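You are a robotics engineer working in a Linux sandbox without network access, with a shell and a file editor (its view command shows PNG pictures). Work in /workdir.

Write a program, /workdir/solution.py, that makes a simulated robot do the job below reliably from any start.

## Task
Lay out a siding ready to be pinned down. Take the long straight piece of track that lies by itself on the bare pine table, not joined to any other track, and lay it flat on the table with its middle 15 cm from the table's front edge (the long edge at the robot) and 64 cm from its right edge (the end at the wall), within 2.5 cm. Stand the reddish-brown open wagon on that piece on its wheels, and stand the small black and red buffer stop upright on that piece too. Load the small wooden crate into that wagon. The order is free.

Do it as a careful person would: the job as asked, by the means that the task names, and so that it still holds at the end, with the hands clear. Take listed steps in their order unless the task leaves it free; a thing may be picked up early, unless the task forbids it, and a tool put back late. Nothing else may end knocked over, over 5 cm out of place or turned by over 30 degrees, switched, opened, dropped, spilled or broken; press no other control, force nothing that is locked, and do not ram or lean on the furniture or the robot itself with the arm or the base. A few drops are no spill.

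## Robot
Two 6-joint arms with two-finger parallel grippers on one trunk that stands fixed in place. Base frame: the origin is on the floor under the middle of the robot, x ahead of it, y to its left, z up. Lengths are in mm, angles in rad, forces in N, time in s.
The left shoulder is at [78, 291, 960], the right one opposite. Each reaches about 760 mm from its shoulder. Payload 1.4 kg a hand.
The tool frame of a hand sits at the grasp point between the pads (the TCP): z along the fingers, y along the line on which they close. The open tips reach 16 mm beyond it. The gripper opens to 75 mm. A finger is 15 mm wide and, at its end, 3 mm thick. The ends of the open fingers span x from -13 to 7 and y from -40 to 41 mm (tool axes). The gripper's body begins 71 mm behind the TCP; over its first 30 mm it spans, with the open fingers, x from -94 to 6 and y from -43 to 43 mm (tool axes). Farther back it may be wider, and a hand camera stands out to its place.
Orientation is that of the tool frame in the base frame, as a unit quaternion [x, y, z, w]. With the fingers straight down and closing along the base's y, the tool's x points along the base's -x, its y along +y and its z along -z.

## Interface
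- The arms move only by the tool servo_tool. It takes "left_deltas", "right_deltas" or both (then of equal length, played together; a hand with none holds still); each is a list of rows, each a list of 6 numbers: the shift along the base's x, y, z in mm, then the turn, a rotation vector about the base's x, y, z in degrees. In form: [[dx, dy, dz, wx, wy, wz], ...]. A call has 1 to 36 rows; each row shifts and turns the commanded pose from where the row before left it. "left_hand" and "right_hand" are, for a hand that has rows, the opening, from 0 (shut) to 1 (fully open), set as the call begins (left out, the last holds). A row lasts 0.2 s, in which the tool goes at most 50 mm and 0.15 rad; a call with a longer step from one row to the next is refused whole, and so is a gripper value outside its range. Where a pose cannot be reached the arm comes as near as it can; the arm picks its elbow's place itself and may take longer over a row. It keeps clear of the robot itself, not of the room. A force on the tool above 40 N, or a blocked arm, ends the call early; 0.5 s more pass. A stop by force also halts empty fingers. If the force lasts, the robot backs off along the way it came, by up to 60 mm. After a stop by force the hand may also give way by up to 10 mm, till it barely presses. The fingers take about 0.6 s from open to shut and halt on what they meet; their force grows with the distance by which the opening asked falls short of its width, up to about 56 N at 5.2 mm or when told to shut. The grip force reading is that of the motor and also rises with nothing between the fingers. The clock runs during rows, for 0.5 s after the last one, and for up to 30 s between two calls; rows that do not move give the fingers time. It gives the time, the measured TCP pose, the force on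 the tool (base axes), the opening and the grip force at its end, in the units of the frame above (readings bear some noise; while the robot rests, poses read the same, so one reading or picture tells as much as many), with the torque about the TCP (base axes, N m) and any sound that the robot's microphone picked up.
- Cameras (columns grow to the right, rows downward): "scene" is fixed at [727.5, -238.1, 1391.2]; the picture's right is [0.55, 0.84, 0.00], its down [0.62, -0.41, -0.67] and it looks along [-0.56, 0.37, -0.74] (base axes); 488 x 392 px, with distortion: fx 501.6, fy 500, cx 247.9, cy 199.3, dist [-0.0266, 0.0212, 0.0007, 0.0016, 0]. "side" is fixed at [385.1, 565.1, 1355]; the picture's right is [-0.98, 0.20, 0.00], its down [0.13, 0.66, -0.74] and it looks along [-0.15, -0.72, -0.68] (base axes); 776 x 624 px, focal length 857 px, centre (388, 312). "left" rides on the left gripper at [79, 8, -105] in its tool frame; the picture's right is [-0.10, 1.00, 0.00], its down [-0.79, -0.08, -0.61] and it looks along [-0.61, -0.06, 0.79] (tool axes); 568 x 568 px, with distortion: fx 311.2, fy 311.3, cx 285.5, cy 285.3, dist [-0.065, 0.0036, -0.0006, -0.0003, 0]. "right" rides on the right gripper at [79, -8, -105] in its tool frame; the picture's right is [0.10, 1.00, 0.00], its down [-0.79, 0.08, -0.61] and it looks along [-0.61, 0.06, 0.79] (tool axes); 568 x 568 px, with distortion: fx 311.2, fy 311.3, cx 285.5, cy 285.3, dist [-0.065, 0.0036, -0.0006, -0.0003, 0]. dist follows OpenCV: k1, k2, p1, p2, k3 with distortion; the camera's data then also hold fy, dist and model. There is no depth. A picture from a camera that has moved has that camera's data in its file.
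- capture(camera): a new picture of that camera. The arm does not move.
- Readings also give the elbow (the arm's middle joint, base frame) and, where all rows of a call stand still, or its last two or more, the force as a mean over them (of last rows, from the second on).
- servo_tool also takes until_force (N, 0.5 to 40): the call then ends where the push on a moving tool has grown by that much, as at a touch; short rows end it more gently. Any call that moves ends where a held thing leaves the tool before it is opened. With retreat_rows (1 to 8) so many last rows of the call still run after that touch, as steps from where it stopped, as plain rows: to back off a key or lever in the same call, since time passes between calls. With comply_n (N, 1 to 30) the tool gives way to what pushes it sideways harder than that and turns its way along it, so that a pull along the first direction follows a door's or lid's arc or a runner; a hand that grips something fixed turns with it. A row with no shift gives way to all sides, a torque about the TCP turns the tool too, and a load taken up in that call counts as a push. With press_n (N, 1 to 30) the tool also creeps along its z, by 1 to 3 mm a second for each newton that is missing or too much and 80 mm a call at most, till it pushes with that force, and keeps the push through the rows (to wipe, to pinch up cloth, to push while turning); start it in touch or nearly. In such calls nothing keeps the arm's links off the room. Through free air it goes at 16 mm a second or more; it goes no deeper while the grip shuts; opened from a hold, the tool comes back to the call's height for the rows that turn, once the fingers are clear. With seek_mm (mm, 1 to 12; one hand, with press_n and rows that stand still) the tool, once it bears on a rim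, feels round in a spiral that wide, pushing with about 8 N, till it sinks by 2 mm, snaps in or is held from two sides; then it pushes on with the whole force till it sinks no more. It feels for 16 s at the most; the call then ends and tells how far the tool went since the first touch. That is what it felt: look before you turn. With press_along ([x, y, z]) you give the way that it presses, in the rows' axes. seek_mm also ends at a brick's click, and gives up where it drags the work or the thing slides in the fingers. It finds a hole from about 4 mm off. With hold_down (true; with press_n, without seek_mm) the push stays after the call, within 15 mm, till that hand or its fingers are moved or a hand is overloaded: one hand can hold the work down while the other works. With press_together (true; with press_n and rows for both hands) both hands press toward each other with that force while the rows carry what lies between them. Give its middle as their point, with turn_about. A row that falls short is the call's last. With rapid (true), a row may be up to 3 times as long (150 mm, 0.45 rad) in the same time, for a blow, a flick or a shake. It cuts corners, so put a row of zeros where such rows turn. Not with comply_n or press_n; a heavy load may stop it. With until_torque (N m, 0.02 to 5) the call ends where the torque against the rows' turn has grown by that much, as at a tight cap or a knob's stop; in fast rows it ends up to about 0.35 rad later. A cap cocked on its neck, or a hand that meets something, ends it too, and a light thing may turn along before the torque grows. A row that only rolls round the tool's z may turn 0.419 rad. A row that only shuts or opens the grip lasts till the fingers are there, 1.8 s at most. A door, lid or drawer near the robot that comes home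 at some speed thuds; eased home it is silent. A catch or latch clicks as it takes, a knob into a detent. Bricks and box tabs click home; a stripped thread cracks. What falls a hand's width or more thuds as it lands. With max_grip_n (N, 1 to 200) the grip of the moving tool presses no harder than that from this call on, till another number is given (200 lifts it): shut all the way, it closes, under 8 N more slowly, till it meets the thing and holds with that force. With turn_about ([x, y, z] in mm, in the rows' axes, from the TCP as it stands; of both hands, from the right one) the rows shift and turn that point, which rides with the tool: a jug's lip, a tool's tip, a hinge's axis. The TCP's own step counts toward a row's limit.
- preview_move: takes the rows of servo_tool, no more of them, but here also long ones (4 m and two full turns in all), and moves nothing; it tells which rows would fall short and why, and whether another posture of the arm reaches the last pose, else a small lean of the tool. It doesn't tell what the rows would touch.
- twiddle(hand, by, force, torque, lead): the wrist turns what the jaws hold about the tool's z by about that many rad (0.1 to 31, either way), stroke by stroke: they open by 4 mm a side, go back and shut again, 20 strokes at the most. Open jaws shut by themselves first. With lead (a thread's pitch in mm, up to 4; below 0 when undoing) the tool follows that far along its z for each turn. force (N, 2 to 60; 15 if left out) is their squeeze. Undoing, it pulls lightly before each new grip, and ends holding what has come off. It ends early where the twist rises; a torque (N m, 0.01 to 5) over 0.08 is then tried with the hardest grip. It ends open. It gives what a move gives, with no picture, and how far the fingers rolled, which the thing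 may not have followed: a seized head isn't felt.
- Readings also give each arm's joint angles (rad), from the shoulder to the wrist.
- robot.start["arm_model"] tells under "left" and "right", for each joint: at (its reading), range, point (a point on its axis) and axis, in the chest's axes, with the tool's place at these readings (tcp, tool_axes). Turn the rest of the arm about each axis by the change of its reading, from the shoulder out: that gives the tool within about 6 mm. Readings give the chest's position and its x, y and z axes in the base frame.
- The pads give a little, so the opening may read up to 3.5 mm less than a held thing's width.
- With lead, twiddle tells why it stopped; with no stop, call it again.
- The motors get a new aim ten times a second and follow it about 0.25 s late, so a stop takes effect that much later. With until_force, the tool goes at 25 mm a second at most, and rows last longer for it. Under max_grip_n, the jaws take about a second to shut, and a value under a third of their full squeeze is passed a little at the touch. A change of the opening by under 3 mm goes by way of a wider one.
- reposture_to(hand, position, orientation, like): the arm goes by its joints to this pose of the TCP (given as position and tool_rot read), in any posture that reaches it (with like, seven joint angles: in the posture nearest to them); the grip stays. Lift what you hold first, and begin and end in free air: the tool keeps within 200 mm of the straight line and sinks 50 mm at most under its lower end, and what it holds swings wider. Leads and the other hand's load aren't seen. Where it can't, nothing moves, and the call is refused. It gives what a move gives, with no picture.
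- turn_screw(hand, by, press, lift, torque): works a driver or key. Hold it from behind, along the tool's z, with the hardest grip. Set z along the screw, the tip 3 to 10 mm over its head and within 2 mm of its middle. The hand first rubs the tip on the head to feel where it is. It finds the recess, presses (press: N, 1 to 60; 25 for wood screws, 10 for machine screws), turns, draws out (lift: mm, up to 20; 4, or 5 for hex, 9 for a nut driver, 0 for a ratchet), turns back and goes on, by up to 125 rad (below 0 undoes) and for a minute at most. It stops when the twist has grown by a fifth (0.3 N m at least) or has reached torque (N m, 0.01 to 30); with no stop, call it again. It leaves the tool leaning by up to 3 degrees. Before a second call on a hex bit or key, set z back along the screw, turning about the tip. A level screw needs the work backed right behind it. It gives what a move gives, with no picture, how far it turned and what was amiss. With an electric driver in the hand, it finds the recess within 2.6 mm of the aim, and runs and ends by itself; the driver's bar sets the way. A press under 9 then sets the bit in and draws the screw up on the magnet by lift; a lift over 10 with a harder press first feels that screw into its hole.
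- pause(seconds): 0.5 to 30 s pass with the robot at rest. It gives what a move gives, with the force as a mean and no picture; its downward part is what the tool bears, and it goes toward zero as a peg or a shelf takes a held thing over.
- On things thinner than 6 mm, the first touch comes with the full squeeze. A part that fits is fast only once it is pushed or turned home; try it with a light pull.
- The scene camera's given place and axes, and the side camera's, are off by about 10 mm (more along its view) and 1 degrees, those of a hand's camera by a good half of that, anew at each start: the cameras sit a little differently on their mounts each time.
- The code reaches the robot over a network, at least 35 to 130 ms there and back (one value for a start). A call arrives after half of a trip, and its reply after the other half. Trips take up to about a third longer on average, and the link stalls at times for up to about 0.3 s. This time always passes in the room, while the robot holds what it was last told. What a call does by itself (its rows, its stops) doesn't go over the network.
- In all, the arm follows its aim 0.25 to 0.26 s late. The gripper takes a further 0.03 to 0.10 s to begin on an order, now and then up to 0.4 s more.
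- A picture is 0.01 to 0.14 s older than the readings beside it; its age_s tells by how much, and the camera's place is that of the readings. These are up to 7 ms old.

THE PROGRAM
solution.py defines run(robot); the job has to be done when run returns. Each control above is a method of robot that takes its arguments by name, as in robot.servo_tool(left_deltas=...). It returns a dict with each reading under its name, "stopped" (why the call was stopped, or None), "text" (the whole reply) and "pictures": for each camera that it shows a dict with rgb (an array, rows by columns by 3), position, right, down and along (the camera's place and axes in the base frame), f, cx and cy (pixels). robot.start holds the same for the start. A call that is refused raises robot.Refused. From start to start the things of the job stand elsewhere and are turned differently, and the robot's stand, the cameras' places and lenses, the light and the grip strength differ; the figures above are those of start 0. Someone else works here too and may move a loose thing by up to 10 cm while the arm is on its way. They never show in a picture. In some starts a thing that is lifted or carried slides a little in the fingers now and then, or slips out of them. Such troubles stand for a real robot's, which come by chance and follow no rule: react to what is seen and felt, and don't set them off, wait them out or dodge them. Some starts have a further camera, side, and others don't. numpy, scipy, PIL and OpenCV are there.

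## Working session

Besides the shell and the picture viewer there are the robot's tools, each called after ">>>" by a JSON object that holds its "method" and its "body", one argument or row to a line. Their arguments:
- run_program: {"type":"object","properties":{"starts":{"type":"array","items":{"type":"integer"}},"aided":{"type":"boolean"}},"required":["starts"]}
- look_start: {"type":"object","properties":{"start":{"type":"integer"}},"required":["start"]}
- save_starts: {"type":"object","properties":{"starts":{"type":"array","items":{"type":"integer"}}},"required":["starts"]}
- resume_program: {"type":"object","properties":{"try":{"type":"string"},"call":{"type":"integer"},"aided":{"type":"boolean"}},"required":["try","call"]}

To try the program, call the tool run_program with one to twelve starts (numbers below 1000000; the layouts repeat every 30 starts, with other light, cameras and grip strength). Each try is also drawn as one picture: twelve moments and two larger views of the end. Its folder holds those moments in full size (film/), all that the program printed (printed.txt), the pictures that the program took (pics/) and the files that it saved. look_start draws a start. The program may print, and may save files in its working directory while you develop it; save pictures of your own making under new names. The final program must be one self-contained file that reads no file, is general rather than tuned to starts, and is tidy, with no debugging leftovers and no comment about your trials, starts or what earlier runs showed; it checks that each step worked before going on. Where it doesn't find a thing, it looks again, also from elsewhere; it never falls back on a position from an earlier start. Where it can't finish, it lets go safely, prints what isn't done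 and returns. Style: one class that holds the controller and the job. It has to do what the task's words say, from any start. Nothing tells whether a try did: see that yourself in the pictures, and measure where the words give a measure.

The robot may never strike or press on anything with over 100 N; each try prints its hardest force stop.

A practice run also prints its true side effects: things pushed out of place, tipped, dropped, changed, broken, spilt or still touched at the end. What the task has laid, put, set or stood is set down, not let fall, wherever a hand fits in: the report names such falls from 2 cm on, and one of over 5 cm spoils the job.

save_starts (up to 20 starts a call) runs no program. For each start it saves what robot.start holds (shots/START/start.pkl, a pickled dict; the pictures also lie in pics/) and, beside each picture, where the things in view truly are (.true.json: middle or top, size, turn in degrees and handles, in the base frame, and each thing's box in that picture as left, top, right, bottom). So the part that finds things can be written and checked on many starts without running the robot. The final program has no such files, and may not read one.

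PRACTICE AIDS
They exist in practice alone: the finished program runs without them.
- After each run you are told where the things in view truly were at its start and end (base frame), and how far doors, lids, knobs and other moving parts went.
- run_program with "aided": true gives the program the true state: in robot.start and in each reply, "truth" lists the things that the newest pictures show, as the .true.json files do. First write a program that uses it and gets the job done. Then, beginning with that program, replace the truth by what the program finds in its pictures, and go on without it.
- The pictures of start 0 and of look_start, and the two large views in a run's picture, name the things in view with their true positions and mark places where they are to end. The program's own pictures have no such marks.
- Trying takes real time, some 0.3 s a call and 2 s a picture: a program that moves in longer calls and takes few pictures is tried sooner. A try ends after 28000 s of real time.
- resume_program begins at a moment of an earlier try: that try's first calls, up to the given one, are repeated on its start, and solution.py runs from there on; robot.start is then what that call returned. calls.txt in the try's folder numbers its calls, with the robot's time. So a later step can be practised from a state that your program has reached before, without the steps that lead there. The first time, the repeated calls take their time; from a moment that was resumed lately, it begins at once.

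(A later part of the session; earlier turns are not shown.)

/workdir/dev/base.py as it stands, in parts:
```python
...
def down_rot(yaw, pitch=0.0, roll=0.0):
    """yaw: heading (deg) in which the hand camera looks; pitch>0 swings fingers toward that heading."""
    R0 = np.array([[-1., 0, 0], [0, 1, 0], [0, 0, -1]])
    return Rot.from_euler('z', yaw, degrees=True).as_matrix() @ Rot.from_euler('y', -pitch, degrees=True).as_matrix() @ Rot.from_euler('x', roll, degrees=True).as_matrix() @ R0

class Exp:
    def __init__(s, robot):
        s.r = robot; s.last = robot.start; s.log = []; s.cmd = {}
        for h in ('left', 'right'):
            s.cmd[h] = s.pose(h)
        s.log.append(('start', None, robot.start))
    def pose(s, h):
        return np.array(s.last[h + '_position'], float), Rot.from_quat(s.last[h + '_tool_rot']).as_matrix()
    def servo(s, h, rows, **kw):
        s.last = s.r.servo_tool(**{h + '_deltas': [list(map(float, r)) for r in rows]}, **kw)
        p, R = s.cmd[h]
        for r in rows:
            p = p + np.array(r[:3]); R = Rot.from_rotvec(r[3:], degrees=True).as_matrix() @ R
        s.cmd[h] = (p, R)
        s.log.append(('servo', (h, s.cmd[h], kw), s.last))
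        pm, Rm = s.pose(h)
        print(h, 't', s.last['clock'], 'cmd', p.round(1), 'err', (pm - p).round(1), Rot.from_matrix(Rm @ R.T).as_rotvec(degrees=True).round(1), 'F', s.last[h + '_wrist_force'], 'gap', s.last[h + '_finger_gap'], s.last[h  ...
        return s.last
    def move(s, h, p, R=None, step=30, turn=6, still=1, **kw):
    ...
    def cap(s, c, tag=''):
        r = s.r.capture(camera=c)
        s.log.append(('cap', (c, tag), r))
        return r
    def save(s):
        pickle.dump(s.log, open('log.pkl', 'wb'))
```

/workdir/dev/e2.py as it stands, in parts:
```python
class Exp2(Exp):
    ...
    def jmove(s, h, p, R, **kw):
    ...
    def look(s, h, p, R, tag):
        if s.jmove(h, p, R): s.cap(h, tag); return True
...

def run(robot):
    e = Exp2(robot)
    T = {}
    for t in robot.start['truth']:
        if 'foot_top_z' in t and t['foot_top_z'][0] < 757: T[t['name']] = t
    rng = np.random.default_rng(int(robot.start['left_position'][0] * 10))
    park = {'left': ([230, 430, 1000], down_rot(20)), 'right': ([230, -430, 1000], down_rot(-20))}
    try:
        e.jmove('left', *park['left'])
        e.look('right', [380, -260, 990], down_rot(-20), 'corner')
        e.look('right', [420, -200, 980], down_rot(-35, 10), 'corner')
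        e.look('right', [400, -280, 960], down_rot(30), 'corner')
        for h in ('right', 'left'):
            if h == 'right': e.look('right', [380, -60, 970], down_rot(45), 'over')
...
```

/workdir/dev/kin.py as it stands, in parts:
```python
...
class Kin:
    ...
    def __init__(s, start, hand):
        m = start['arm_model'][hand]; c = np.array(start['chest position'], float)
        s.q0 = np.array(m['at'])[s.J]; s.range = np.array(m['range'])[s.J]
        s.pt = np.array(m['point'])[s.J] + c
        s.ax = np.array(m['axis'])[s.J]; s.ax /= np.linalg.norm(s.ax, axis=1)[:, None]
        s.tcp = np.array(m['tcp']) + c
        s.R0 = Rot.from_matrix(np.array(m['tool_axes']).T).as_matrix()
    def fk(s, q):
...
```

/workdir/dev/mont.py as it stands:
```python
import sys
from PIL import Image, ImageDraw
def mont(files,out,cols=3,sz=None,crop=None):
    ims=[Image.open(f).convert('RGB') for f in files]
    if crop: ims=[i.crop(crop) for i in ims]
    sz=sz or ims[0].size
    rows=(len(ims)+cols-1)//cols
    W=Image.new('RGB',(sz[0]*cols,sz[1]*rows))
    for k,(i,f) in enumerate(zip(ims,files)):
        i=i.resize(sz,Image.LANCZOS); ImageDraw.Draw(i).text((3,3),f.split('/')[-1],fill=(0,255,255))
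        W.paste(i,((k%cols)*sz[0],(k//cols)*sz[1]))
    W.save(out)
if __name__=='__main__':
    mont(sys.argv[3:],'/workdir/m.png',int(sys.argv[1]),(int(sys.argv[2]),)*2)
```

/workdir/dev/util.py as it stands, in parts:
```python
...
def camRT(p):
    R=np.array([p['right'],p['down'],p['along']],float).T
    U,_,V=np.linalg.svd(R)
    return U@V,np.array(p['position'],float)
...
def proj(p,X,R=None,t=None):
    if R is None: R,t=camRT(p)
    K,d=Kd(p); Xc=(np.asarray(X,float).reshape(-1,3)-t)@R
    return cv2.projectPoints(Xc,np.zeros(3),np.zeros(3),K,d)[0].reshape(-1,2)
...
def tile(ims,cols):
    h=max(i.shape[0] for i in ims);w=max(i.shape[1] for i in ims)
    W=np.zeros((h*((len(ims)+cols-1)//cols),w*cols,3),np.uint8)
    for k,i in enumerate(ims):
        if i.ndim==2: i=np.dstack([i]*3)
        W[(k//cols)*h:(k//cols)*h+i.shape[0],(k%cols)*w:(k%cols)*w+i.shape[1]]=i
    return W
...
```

View /workdir/m.png

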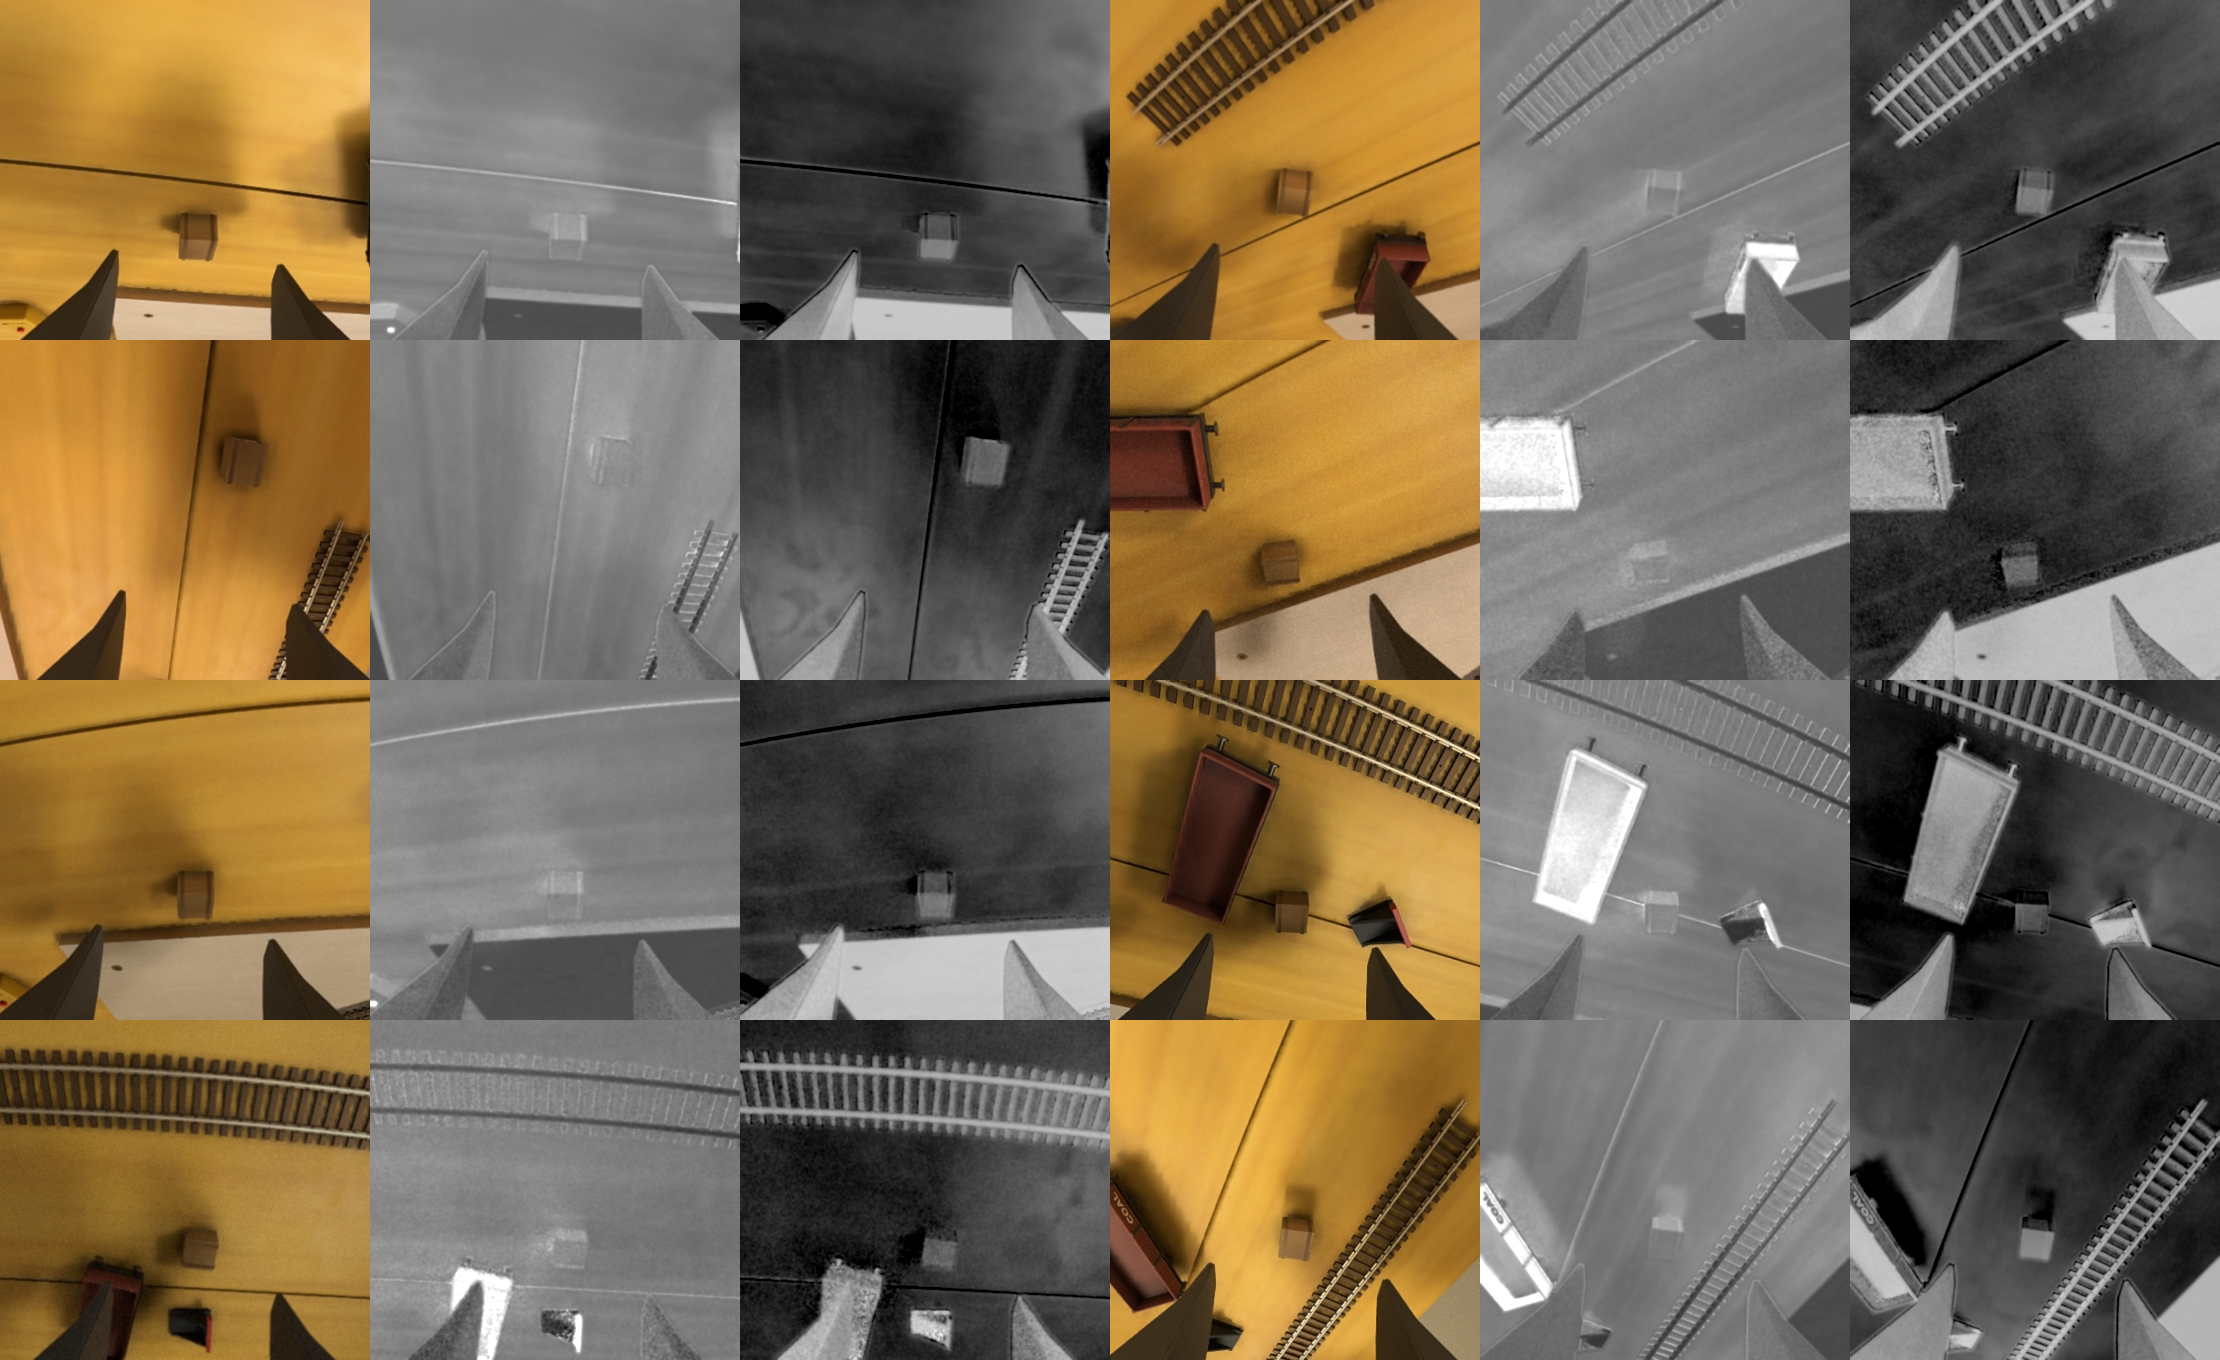

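```bash
cd /workdir/dev; sed -i "s/^        print(h, 't', s.last/        s.lines.append(' '.join(map(str, (h, 't', s.last/; s/list(s.last.get('pictures', {})))$/''))))/; s/s.r = robot; s.last/s.lines = []; s.r = robot; s.last/; s/pickle.dump(s.log, open('log.pkl', 'wb'))/pickle.dump(s.log, open('log.pkl', 'wb')); open('lines.txt', 'w').write('\\\\n'.join(s.lines))/" base.py
python3 - <<'E'
src=open('e2.py').read()
open('e2c.py','w').write(src[:src.index('def run(robot)')])
E
cat > e3.py <<'E'
def run(robot):
    e = Exp2(robot)
    try:
        e.jmove('right', [300, -300, 950], down_rot(30))
        e.jmove('left', [420, 113, 850], down_rot(-38))
        e.move('left', [420, 113, 790]); e.cap('left')
        e.move('left', [418, 113, 762], step=10); e.cap('left')
        e.servo('left', [[0]*6]*6, left_hand=0, max_grip_n=15); e.cap('left'); e.cap('side')
        e.move('left', [420, 113, 850]); e.cap('left')
        e.jmove('left', [380, 30, 900], down_rot(-45, 30))
        e.jmove('left', [400, -40, 920], down_rot(-50, 75))
        for p, R in (([420, -110, 930], down_rot(50, 20)), ([470, -80, 880], down_rot(110, 30)), ([400, -130, 900], down_rot(60, 45))):
            e.look('right', p, R, 'w')
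        e.cap('scene'); e.cap('side')
        e.jmove('right', [300, -300, 950], down_rot(30))
        e.jmove('left', [380, 150, 1000], down_rot(-20, 30))
        for R in (down_rot(0, 20, 70), down_rot(0, 50, 70), down_rot(0, 90, 60)):
            if e.jmove('left', [335, 330, 1130], R): e.cap('side')
        e.jmove('left', [380, 150, 1000], down_rot(-20, 30))
        e.jmove('left', [339, 28, 850], down_rot(-45))
        e.move('left', [339, 28, 790]); e.cap('left')
        e.move('left', [339, 28, 770], step=5); e.cap('left')
        e.move('left', [339, 28, 758], step=3); e.cap('left'); e.cap('side')
        e.servo('left', [[0]*6]*4, left_hand=0.7); e.cap('left')
        e.move('left', [339, 28, 850]); e.cap('left'); e.cap('side')
        e.jmove('left', [300, 300, 950], down_rot(0))
        e.look('right', [300, -20, 800], down_rot(45, 28), 'low')
    finally:
        e.save()
E
cat base.py kin.py e2c.py e3.py > ../solution.py; python3 -m py_compile ../solution.py; grep -n "lines" base.py | cut -c1-150
```

```text
11:        s.lines = []; s.r = robot; s.last = robot.start; s.log = []; s.cmd = {}
25:        s.lines.append(' '.join(map(str, (h, 't', s.last['clock'], 'cmd', p.round(1), 'err', (pm - p).round(1), Rot.from_matrix(Rm @ R.T).as_rotvec
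41:        pickle.dump(s.log, open('log.pkl', 'wb')); open('lines.txt', 'w').write('\n'.join(s.lines))
```

>>> {"method": "run_program", "body": {
  "starts": [0],
  "aided": true
}}

```text
start 0: the program ran to its end; ended at 62 s after 40 calls; force stops 0; side effects: none; picture: runs/005_start0/film.png
truly, at the start (base frame, mm): long straight track middle [339.0, 28.0, 752.0], turned -45.0 degrees; open wagon middle [420.0, 113.0, 766.0], turned 142.0 degrees; buffer stop middle [363.0, 188.0, 759.0], turned -77.0 degrees; model crate middle [463.0, -34.0, 758.0], turned 149.0 degrees; brown wagon bed top [420.0, 113.0, 767.0], turned 142.0 degrees; curved track middle [450.0, 341.0, 762.0], turned -22.0 degrees; long straight track middle [185.0, 539.0, 762.0], turned -45.0 degrees
truly, at the end (base frame, mm): long straight track middle [332.0, 22.0, 752.0], turned -44.0 degrees; open wagon middle [349.0, 41.0, 768.0], turned 136.0 degrees; buffer stop middle [363.0, 188.0, 759.0], turned -77.0 degrees; model crate middle [463.0, -34.0, 758.0], turned 149.0 degrees; brown wagon bed top [349.0, 41.0, 769.0], turned 136.0 degrees; rear wheels middle [361.0, 26.0, 758.0], turned to -24.2 degrees (shut 0.0, open 360.0); front wheels middle [334.0, 52.0, 758.0], turned to 29.4 degrees (shut 0.0, open 360.0); curved track middle [450.0, 341.0, 762.0], turned -22.0 degrees; long straight track middle [185.0, 539.0, 762.0], turned -45.0 degrees; pin hammer middle [677.0, 473.0, 768.0], turned -21.0 degrees; track tester middle [718.0, 32.0, 758.0], turned -31.0 degrees
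truly, parts that move: speed knob turns from 0 (shut) to 270 (open) degrees: 0 at the start, 0 to 0 on the way, 0 at the end; rear wheels turns from 0 (shut) to 360 (open) degrees: 16.2 at the start, -34.1 to 16.7 on the way, -24.2 at the end; front wheels turns from 0 (shut) to 360 (open) degrees: 18.9 at the start, 18.9 to 29.4 on the way, 29.4 at the end
unreachable left [335, 330, 1130]
unreachable left [335, 330, 1130]
unreachable left [335, 330, 1130]
```

```bash
cd /workdir; cat runs/005_start0/lines.txt | cut -c1-170; echo; ls runs/005_start0/pics/*.png | xargs -n1 basename | tr '\n' ' '; python3 dev/mont.py 4 450 $(ls runs/005_start0/pics/*.png | grep -v 000_ | grep -v -e scene -e side | head -16)
```

```text
right t 4.0 cmd [ 300. -300.  950.] err [-0.3  0.8 -0.7] [-0.2  0.4 -0.3] F [4.0, 0.4, 0.8] gap 74.9 0.0 None 
left t 6.7 cmd [420. 113. 850.] err [-0.8  2.1  2.9] [-0.2 -0.2  0.4] F [-4.4, 3.3, 0.1] gap 74.9 0.1 None 
left t 8.2 cmd [420. 113. 790.] err [ 3.3 -0.5  5.9] [-0.5 -0.8  0.3] F [0.9, 0.1, 1.2] gap 74.9 0.0 None 
left t 9.8 cmd [418. 113. 762.] err [ 2.9 -0.3  5.1] [-0.4 -0.7  0.2] F [-1.5, 0.4, 1.2] gap 74.9 0.0 None 
left t 14.6 cmd [418. 113. 762.] err [ 2.3 -1.6  4.5] [-0.8 -0.5  0.1] F [1.3, -0.3, 1.5] gap 32.6 14.6 None 
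left t 16.3 cmd [420. 113. 850.] err [-2.4  1.1 -7.3] [0.2 0.9 0.1] F [-0.2, -0.1, -1.8] gap 32.6 14.3 None 
left t 18.9 cmd [380.  30. 900.] err [ 1.   2.6 -3.8] [0.8 0.5 0.2] F [2.5, -1.7, 1.4] gap 32.6 14.4 None 
left t 23.2 cmd [400. -40. 920.] err [ 0.6  2.4 -6.6] [1.  0.7 0.2] F [3.3, -2.0, -0.2] gap 32.6 14.4 None 
right t 25.6 cmd [ 420. -110.  930.] err [ 0.1 -1.7  1.7] [-0.1 -0.5 -0.5] F [-3.1, -0.9, -1.0] gap 74.9 0.0 None 
right t 29.7 cmd [470. -80. 880.] err [-0.4  0.4  3.4] [-0.4 -0.6 -0. ] F [-5.8, -2.2, -0.4] gap 74.9 0.1 None 
right t 33.5 cmd [ 400. -130.  900.] err [-1.3  0.7 -2.5] [-0.2  0.8  0.5] F [4.5, 2.1, -0.1] gap 74.9 0.0 None 
right t 37.4 cmd [ 300. -300.  950.] err [-0.9  1.2 -3.8] [0.3 0.7 0.4] F [0.5, 0.4, -2.0] gap 74.9 0.1 None 
left t 42.5 cmd [ 380.  150. 1000.] err [-1.3 -1.5 -6.9] [ 0.4  1.  -0.7] F [0.2, -1.1, -1.6] gap 32.6 14.3 None 
left t 44.0 cmd [ 380.  150. 1000.] err [-1.2 -1.5 -6.8] [ 0.4  1.  -0.7] F [0.6, -0.7, -2.0] gap 32.6 14.4 None 
left t 46.7 cmd [339.  28. 850.] err [1.  1.5 1.8] [-0.  -0.4  0.4] F [-2.7, 2.8, -0.8] gap 32.6 14.1 None 
left t 48.0 cmd [339.  28. 790.] err [ 2.7 -1.1  4.7] [-0.4 -0.6  0.3] F [0.4, 1.4, 1.5] gap 32.6 15.2 None 
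left t 49.8 cmd [339.  28. 770.] err [ 2.3 -1.   4.8] [-0.2 -0.5  0.3] F [-0.9, 0.4, 1.0] gap 32.6 14.4 None 
left t 51.5 cmd [339.  28. 758.] err [ 2.4 -1.5 13.5] [-0.4 -0.6  0.3] F [-1.7, 2.1, 5.4] gap 32.6 14.3 None 
left t 53.5 cmd [339.  28. 758.] err [ 3.7 -2.2 12.2] [-0.7 -1.1 -0. ] F [-0.2, 1.6, 5.2] gap 52.6 0.0 None 
left t 55.3 cmd [339.  28. 850.] err [-0.8  3.7 -6.5] [ 0.7  0.3 -0. ] F [-0.5, 0.3, -2.4] gap 52.6 0.0 None 
left t 58.6 cmd [300. 300. 950.] err [ 2.4  1.2 -0.9] [ 0.1 -0.2 -0.5] F [3.2, -0.4, 1.6] gap 52.6 0.0 None 
right t 62.3 cmd [300. -20. 800.] err [2.2 0.3 3.6] [ 0.2 -0.2 -0.2] F [1.0, -1.2, 2.2] gap 74.9 0.0 None 

000_left.png 000_right.png 000_scene.png 000_side.png 005_left.png 007_left.png 010_left.png 011_side.png 013_left.png 018_right.png 021_right.png 023_right.png 024_scene.png 025_side.png 033_left.png 035_left.png 037_left.png 038_side.png 041_left.png 043_left.png 044_side.png 048_right.png 
```

View /workdir/m.png

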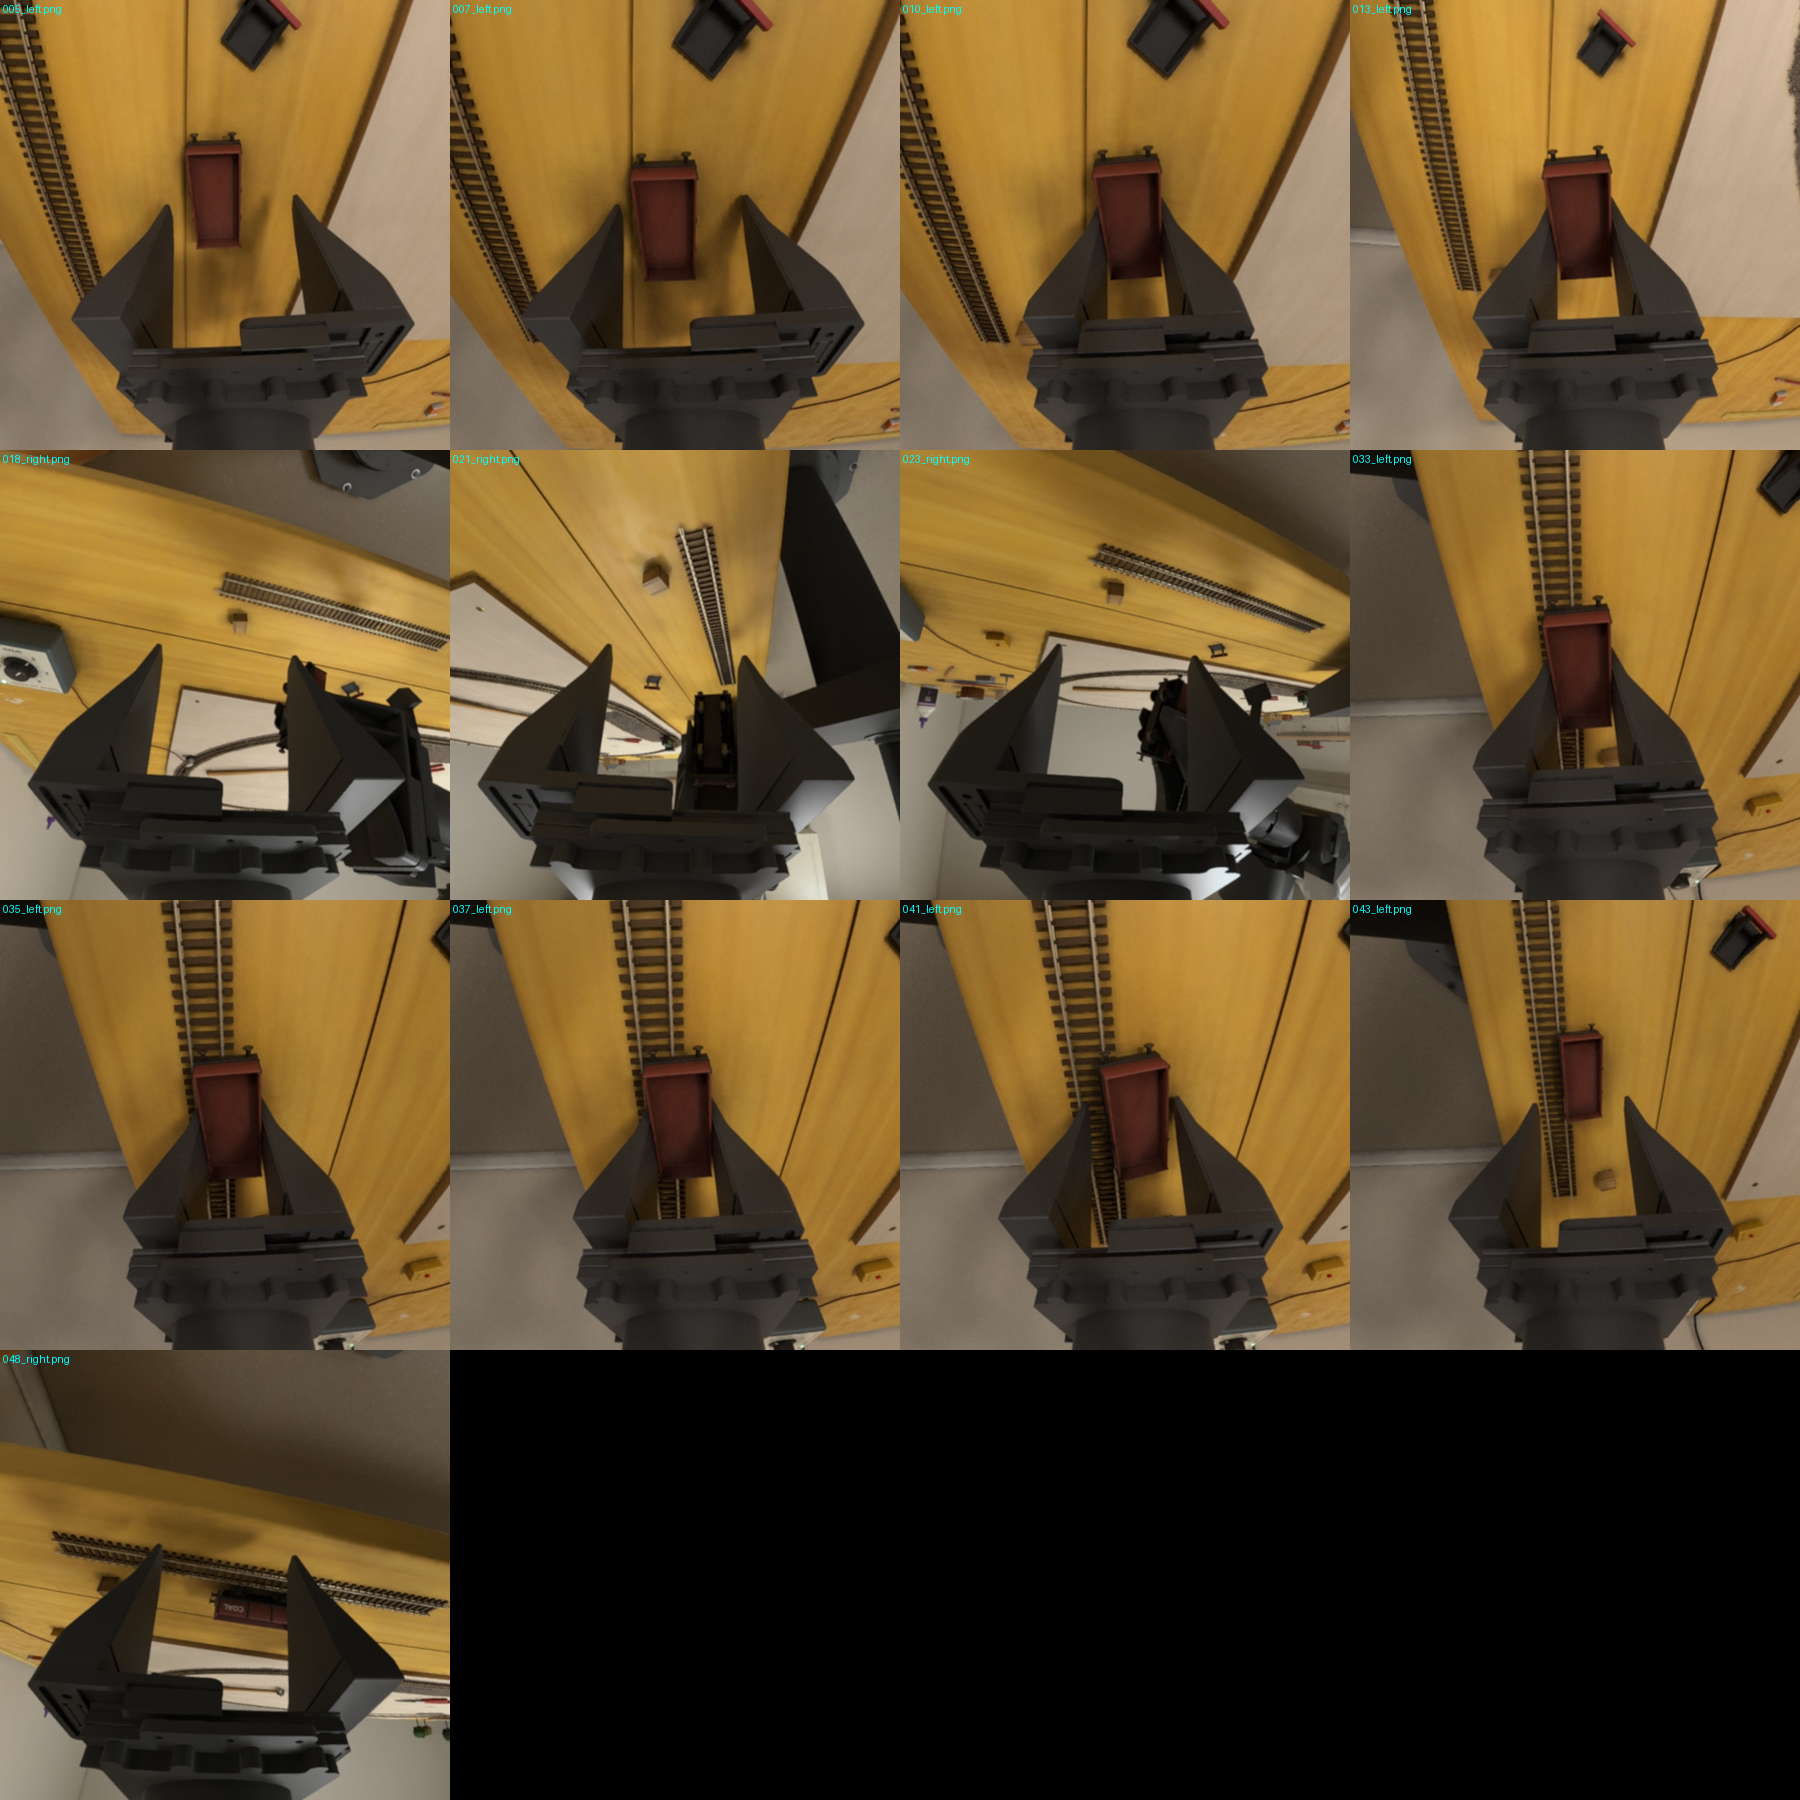

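```bash
cd /workdir/dev; python3 - <<'E'
from util import *
P='../runs/005_start0/pics/'
ims=[]
for f,(cx,cy,r),g in [('021_right',(335,365,70),.45),('023_right',(345,340,70),.45),('048_right',(320,190,60),.6),('011_side',(260,440,110),.6),('038_side',(320,370,110),.6),('025_side',(280,190,130),.6)]:
    im=cv2.imread(P+f+'.png')[...,::-1]
    c=im[cy-r:cy+r,cx-r:cx+r]; c=(255*(c/255.)**g).astype(np.uint8)
    ims.append(cv2.resize(c,(560,560),interpolation=cv2.INTER_CUBIC))
save('../m.png',tile(ims,3))
E
```

```text
(no output)
```

View /workdir/m.png

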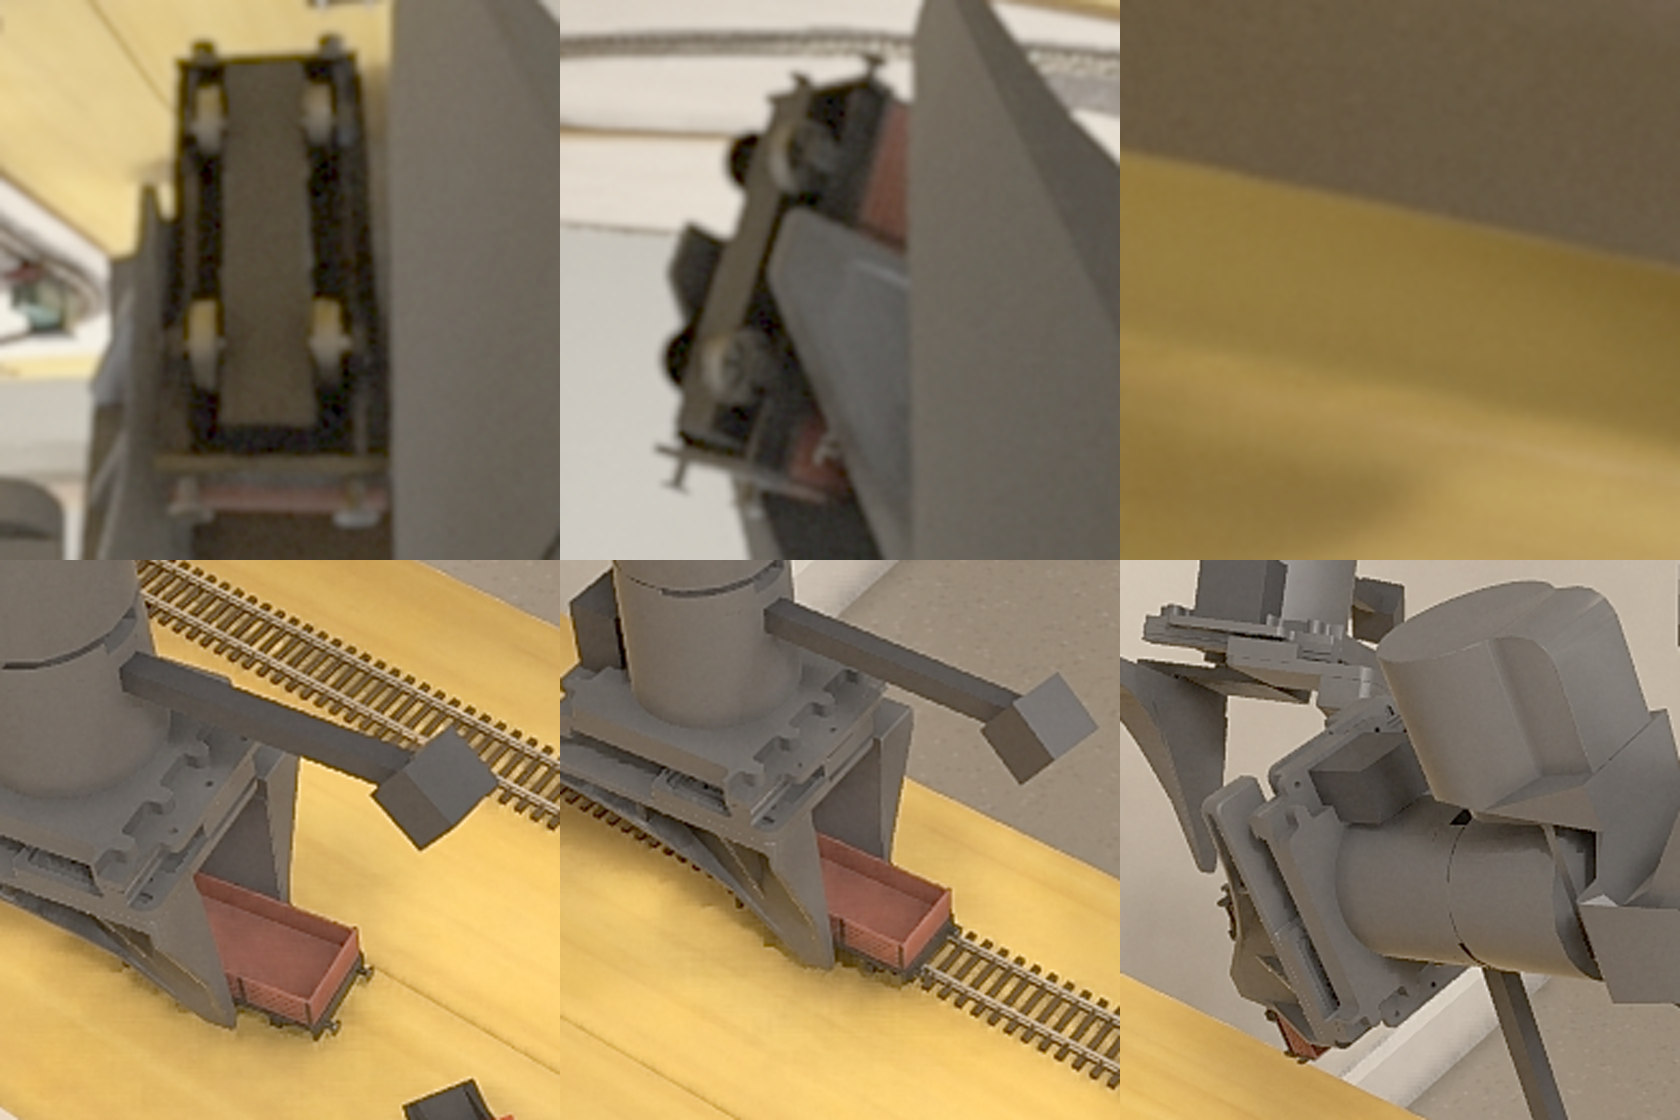

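```bash
cd /workdir/dev
python3 - <<'E'
from util import *
ims=[]
for f in ['../runs/003_start0/pics/040_left.png','../runs/003_start0/pics/057_left.png','../runs/003_start0/pics/062_left.png','../runs/004_start1/pics/'+sorted(x.split('/')[-1] for x in glob.glob('../runs/004_start1/pics/*right.png'))[-1]]:
    im=cv2.imread(f)[...,::-1][230:470,40:540]
    im=(255*(im/255.)**.6).astype(np.uint8)
    im=cv2.resize(im,None,fx=2,fy=2,interpolation=cv2.INTER_CUBIC)
    for x in range(50,540,50): cv2.putText(im,str(x),((x-40)*2-12,12),0,.4,(0,0,255),1); cv2.line(im,((x-40)*2,14),((x-40)*2,22),(0,0,255))
    for y in range(250,470,50): cv2.putText(im,str(y),(0,(y-230)*2+4),0,.4,(0,0,255),1); cv2.line(im,(28,(y-230)*2),(36,(y-230)*2),(0,0,255))
    ims.append(im)
save('../m.png',tile(ims,2))
# given mounts over starts
M={'left':[],'right':[]}
for s in range(30):
    d=pickle.load(open(f'../shots/{s}/start.pkl','rb'))
    for h in M:
        m=d['arm_model'][h]; Rt=np.array(m['tool_axes']).T; p=np.array(d[h+'_position']); R,t=camRT(d['pictures'][h])
        M[h].append(np.r_[Rt.T@(t-p),Rot.from_matrix(Rt.T@R).as_rotvec(degrees=True),d['pictures'][h]['f'],d['pictures'][h]['cx'],d['pictures'][h]['cy'],d[h+'_finger_gap']])
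for h in M: print(h,np.mean(M[h],0).round(2),np.std(M[h],0).round(2))
E
```

```text
left [  79.26    7.75 -104.35  -28.45  -31.35   91.75  311.2   285.5   285.3
   74.99] [0.19 0.22 0.18 0.06 0.05 0.05 0.   0.   0.   0.07]
right [  79.25   -7.81 -104.86  -30.57  -27.71   81.08  311.2   285.5   285.3
   74.99] [0.72 0.79 0.34 0.06 0.05 0.05 0.   0.   0.   0.07]
```

View /workdir/m.png

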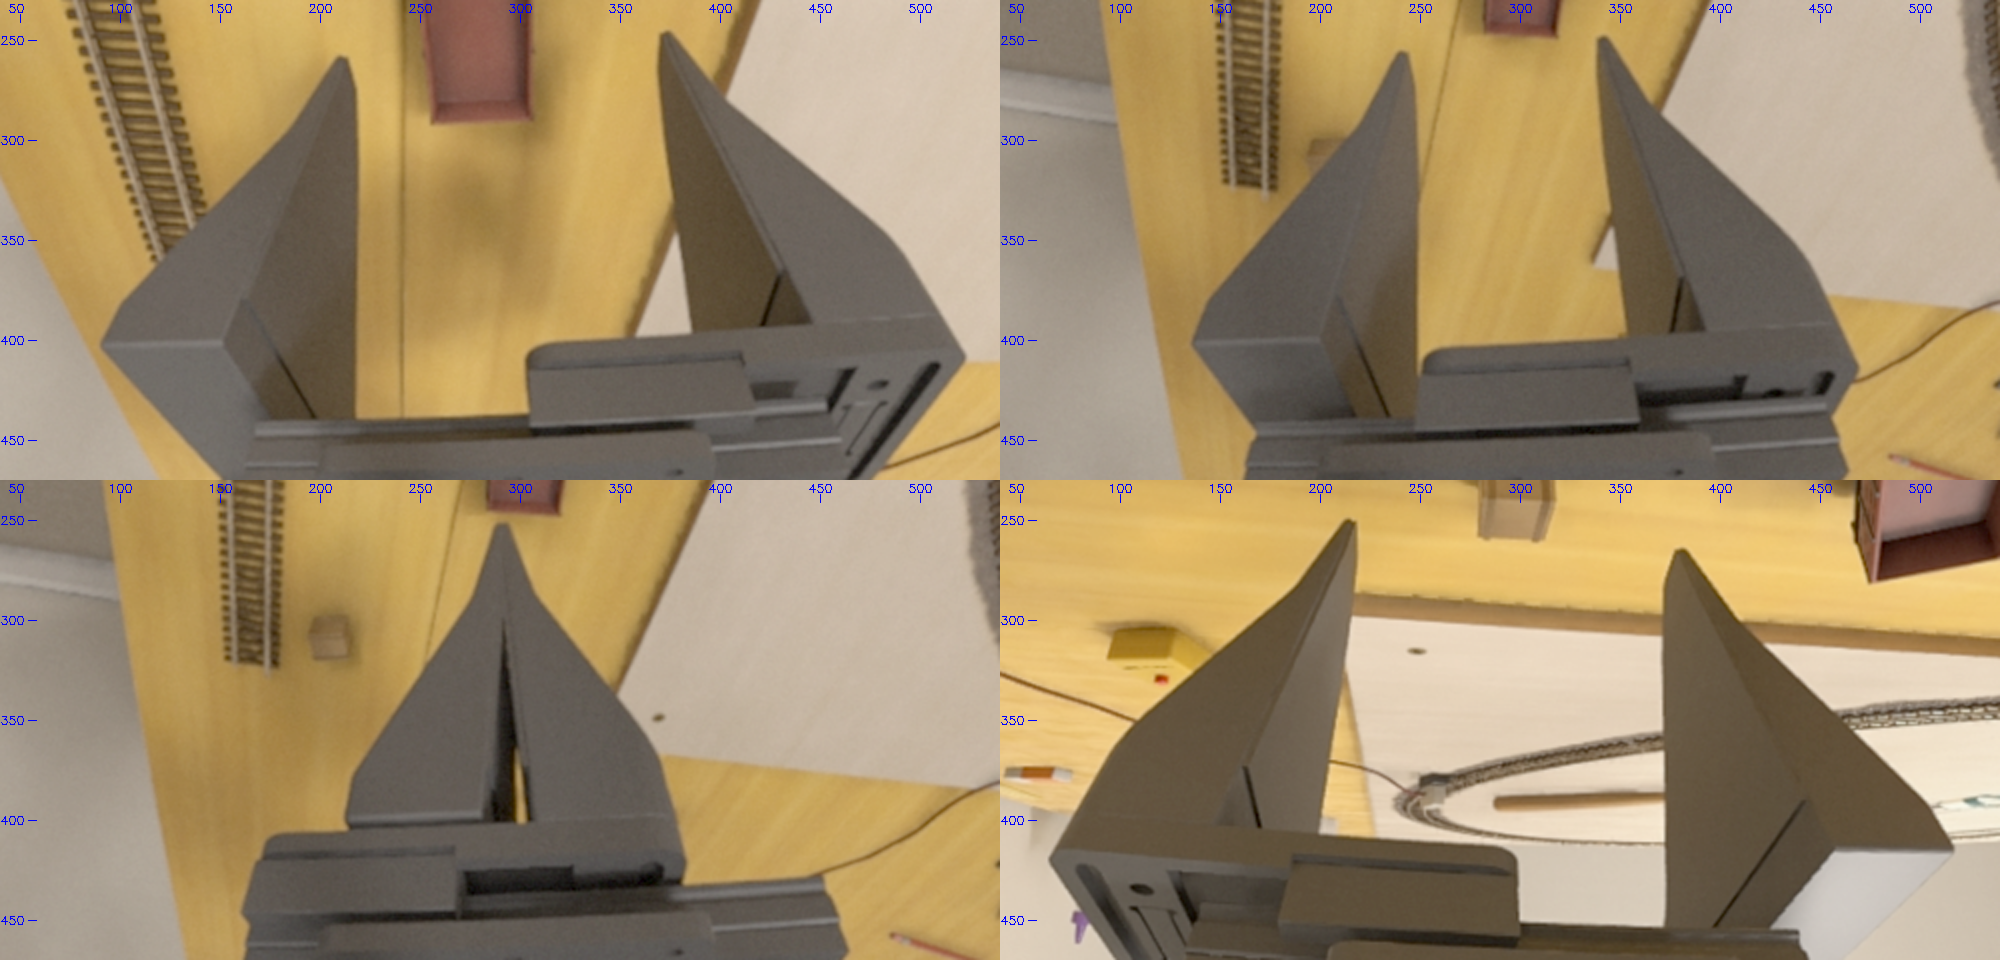

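```bash
cd /workdir/dev; python3 - <<'E'
from util import *
from scipy.optimize import least_squares
d=pickle.load(open('../shots/0/start.pkl','rb')); p=d['pictures']['left']
Rm=Rot.from_rotvec([-28.45,-31.35,91.75],degrees=True).as_matrix(); tm=np.array([79.26,7.75,-104.35])
obs={'Ltip':(-1,[(210.5,258.5),(241.5,256),(289.5,251.5)]),'Rtip':(1,[(374,246),(341.5,248),(292.5,251.5)]),
'Lback':(-1,[(218,276),(247.5,274),None]),'Rback':(1,[(369,264),(338.5,265),None]),
'Lbot':(-1,[(218,439),(248.5,440),None]),'Rbot':(1,[(386,395.5),(354,399),None]),
'Lbend':(-1,[(185.5,295),(222,292.5),(276,289)]),'Rbend':(1,[(403.5,280),(364,281.5),(309,288)]),
'Lsh':(-1,[(101,381.5),(143.5,381),(216,377.5)]),'Rsh':(1,[(485,346),(438.5,351.5),(370.5,366)]),
'Lco':(-1,[(90.5,402),(136,401),(212.5,397.5)]),'Rco':(1,[(523,407),(469,414),(383,420)])}
for k,(s,o) in obs.items():
    def f(x): return np.concatenate([proj(p,[x[0],s*(x[1]+g/2),x[2]],Rm,tm)[0]-oo for g,oo in zip((74.9,45.1,0),o) if oo])
    r=least_squares(f,[0,0,0]); print(k,r.x.round(1),np.abs(r.fun).max().round(1))
# tips in all start pictures
for h,(rv,t) in {'left':([-28.45,-31.35,91.75],[79.26,7.75,-104.35]),'right':([-30.57,-27.71,81.08],[79.25,-7.81,-104.86])}.items():
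    Rm=Rot.from_rotvec(rv,degrees=True).as_matrix(); A=[]
    for s in range(30):
        d=pickle.load(open(f'../shots/{s}/start.pkl','rb')); p=d['pictures'][h]; g=cv2.GaussianBlur(p['rgb'][...,0].astype(np.float32),(0,0),.7)
        T=[]
        for sd in (-1,1):
            u=proj(p,[4,sd*39,16],Rm,np.array(t))[0].astype(int); w=g[u[1]-25:u[1]+45,u[0]-30:u[0]+30]
            lo=np.percentile(w,8); hi=np.median(w[:10]); 
            if hi<lo+50: break
            n,lab,st,_=cv2.connectedComponentsWithStats(cv2.morphologyEx(np.uint8(w<lo+.4*(hi-lo)),cv2.MORPH_OPEN,np.ones((3,3))))
            if n<2: break
            m=lab==1+np.argmax(st[1:,4]); ys,xs=np.nonzero(m); y=ys.min()
            if y==0 or (ys<=y+3).sum()>32: break
            T.append([xs[ys<=y+1].mean()+u[0]-30,y-.5+u[1]-25])
        if len(T)==2:
            r=least_squares(lambda x:(proj(p,[[x[0],x[1]-38.7,x[2]],[x[0],x[1]+38.7,x[2]]],Rm,np.array(t))-T).ravel(),[0,0,16]); A.append(np.r_[r.x,np.abs(r.fun).max()])
    A=np.array(A); print(h,len(A),np.median(A,0).round(1),A.std(0).round(1))
E
```

```text
Ltip [ 3.5 -2.2 19.1] 0.2
Rtip [ 3.4  3.6 18.9] 0.6
Lback [-8.1 -2.9 20.7] 0.2
Rback [-8.7  2.8 22.3] 0.7
Lbot [-66.    1.7 -33.7] 1.0
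Rbot [-52.5   4.4 -23.3] 0.7
Lbend [ 2.4  3.5 -6.2] 0.7
Rbend [ 2.1  9.5 -6.5] 1.2
Lsh [  3.   20.8 -47.9] 1.1
Rsh [ -3.   27.1 -40.1] 6.8
Lco [  3.5  20.4 -55.2] 0.8
Rco [ -0.   25.9 -62.5] 1.1
left 12 [13.7  2.3  9.8  1.1] [ 8.8  3.3 11.7  3.5]
right 4 [11.3  0.5 12.9  0.5] [6.  3.1 6.9 1.2]
```

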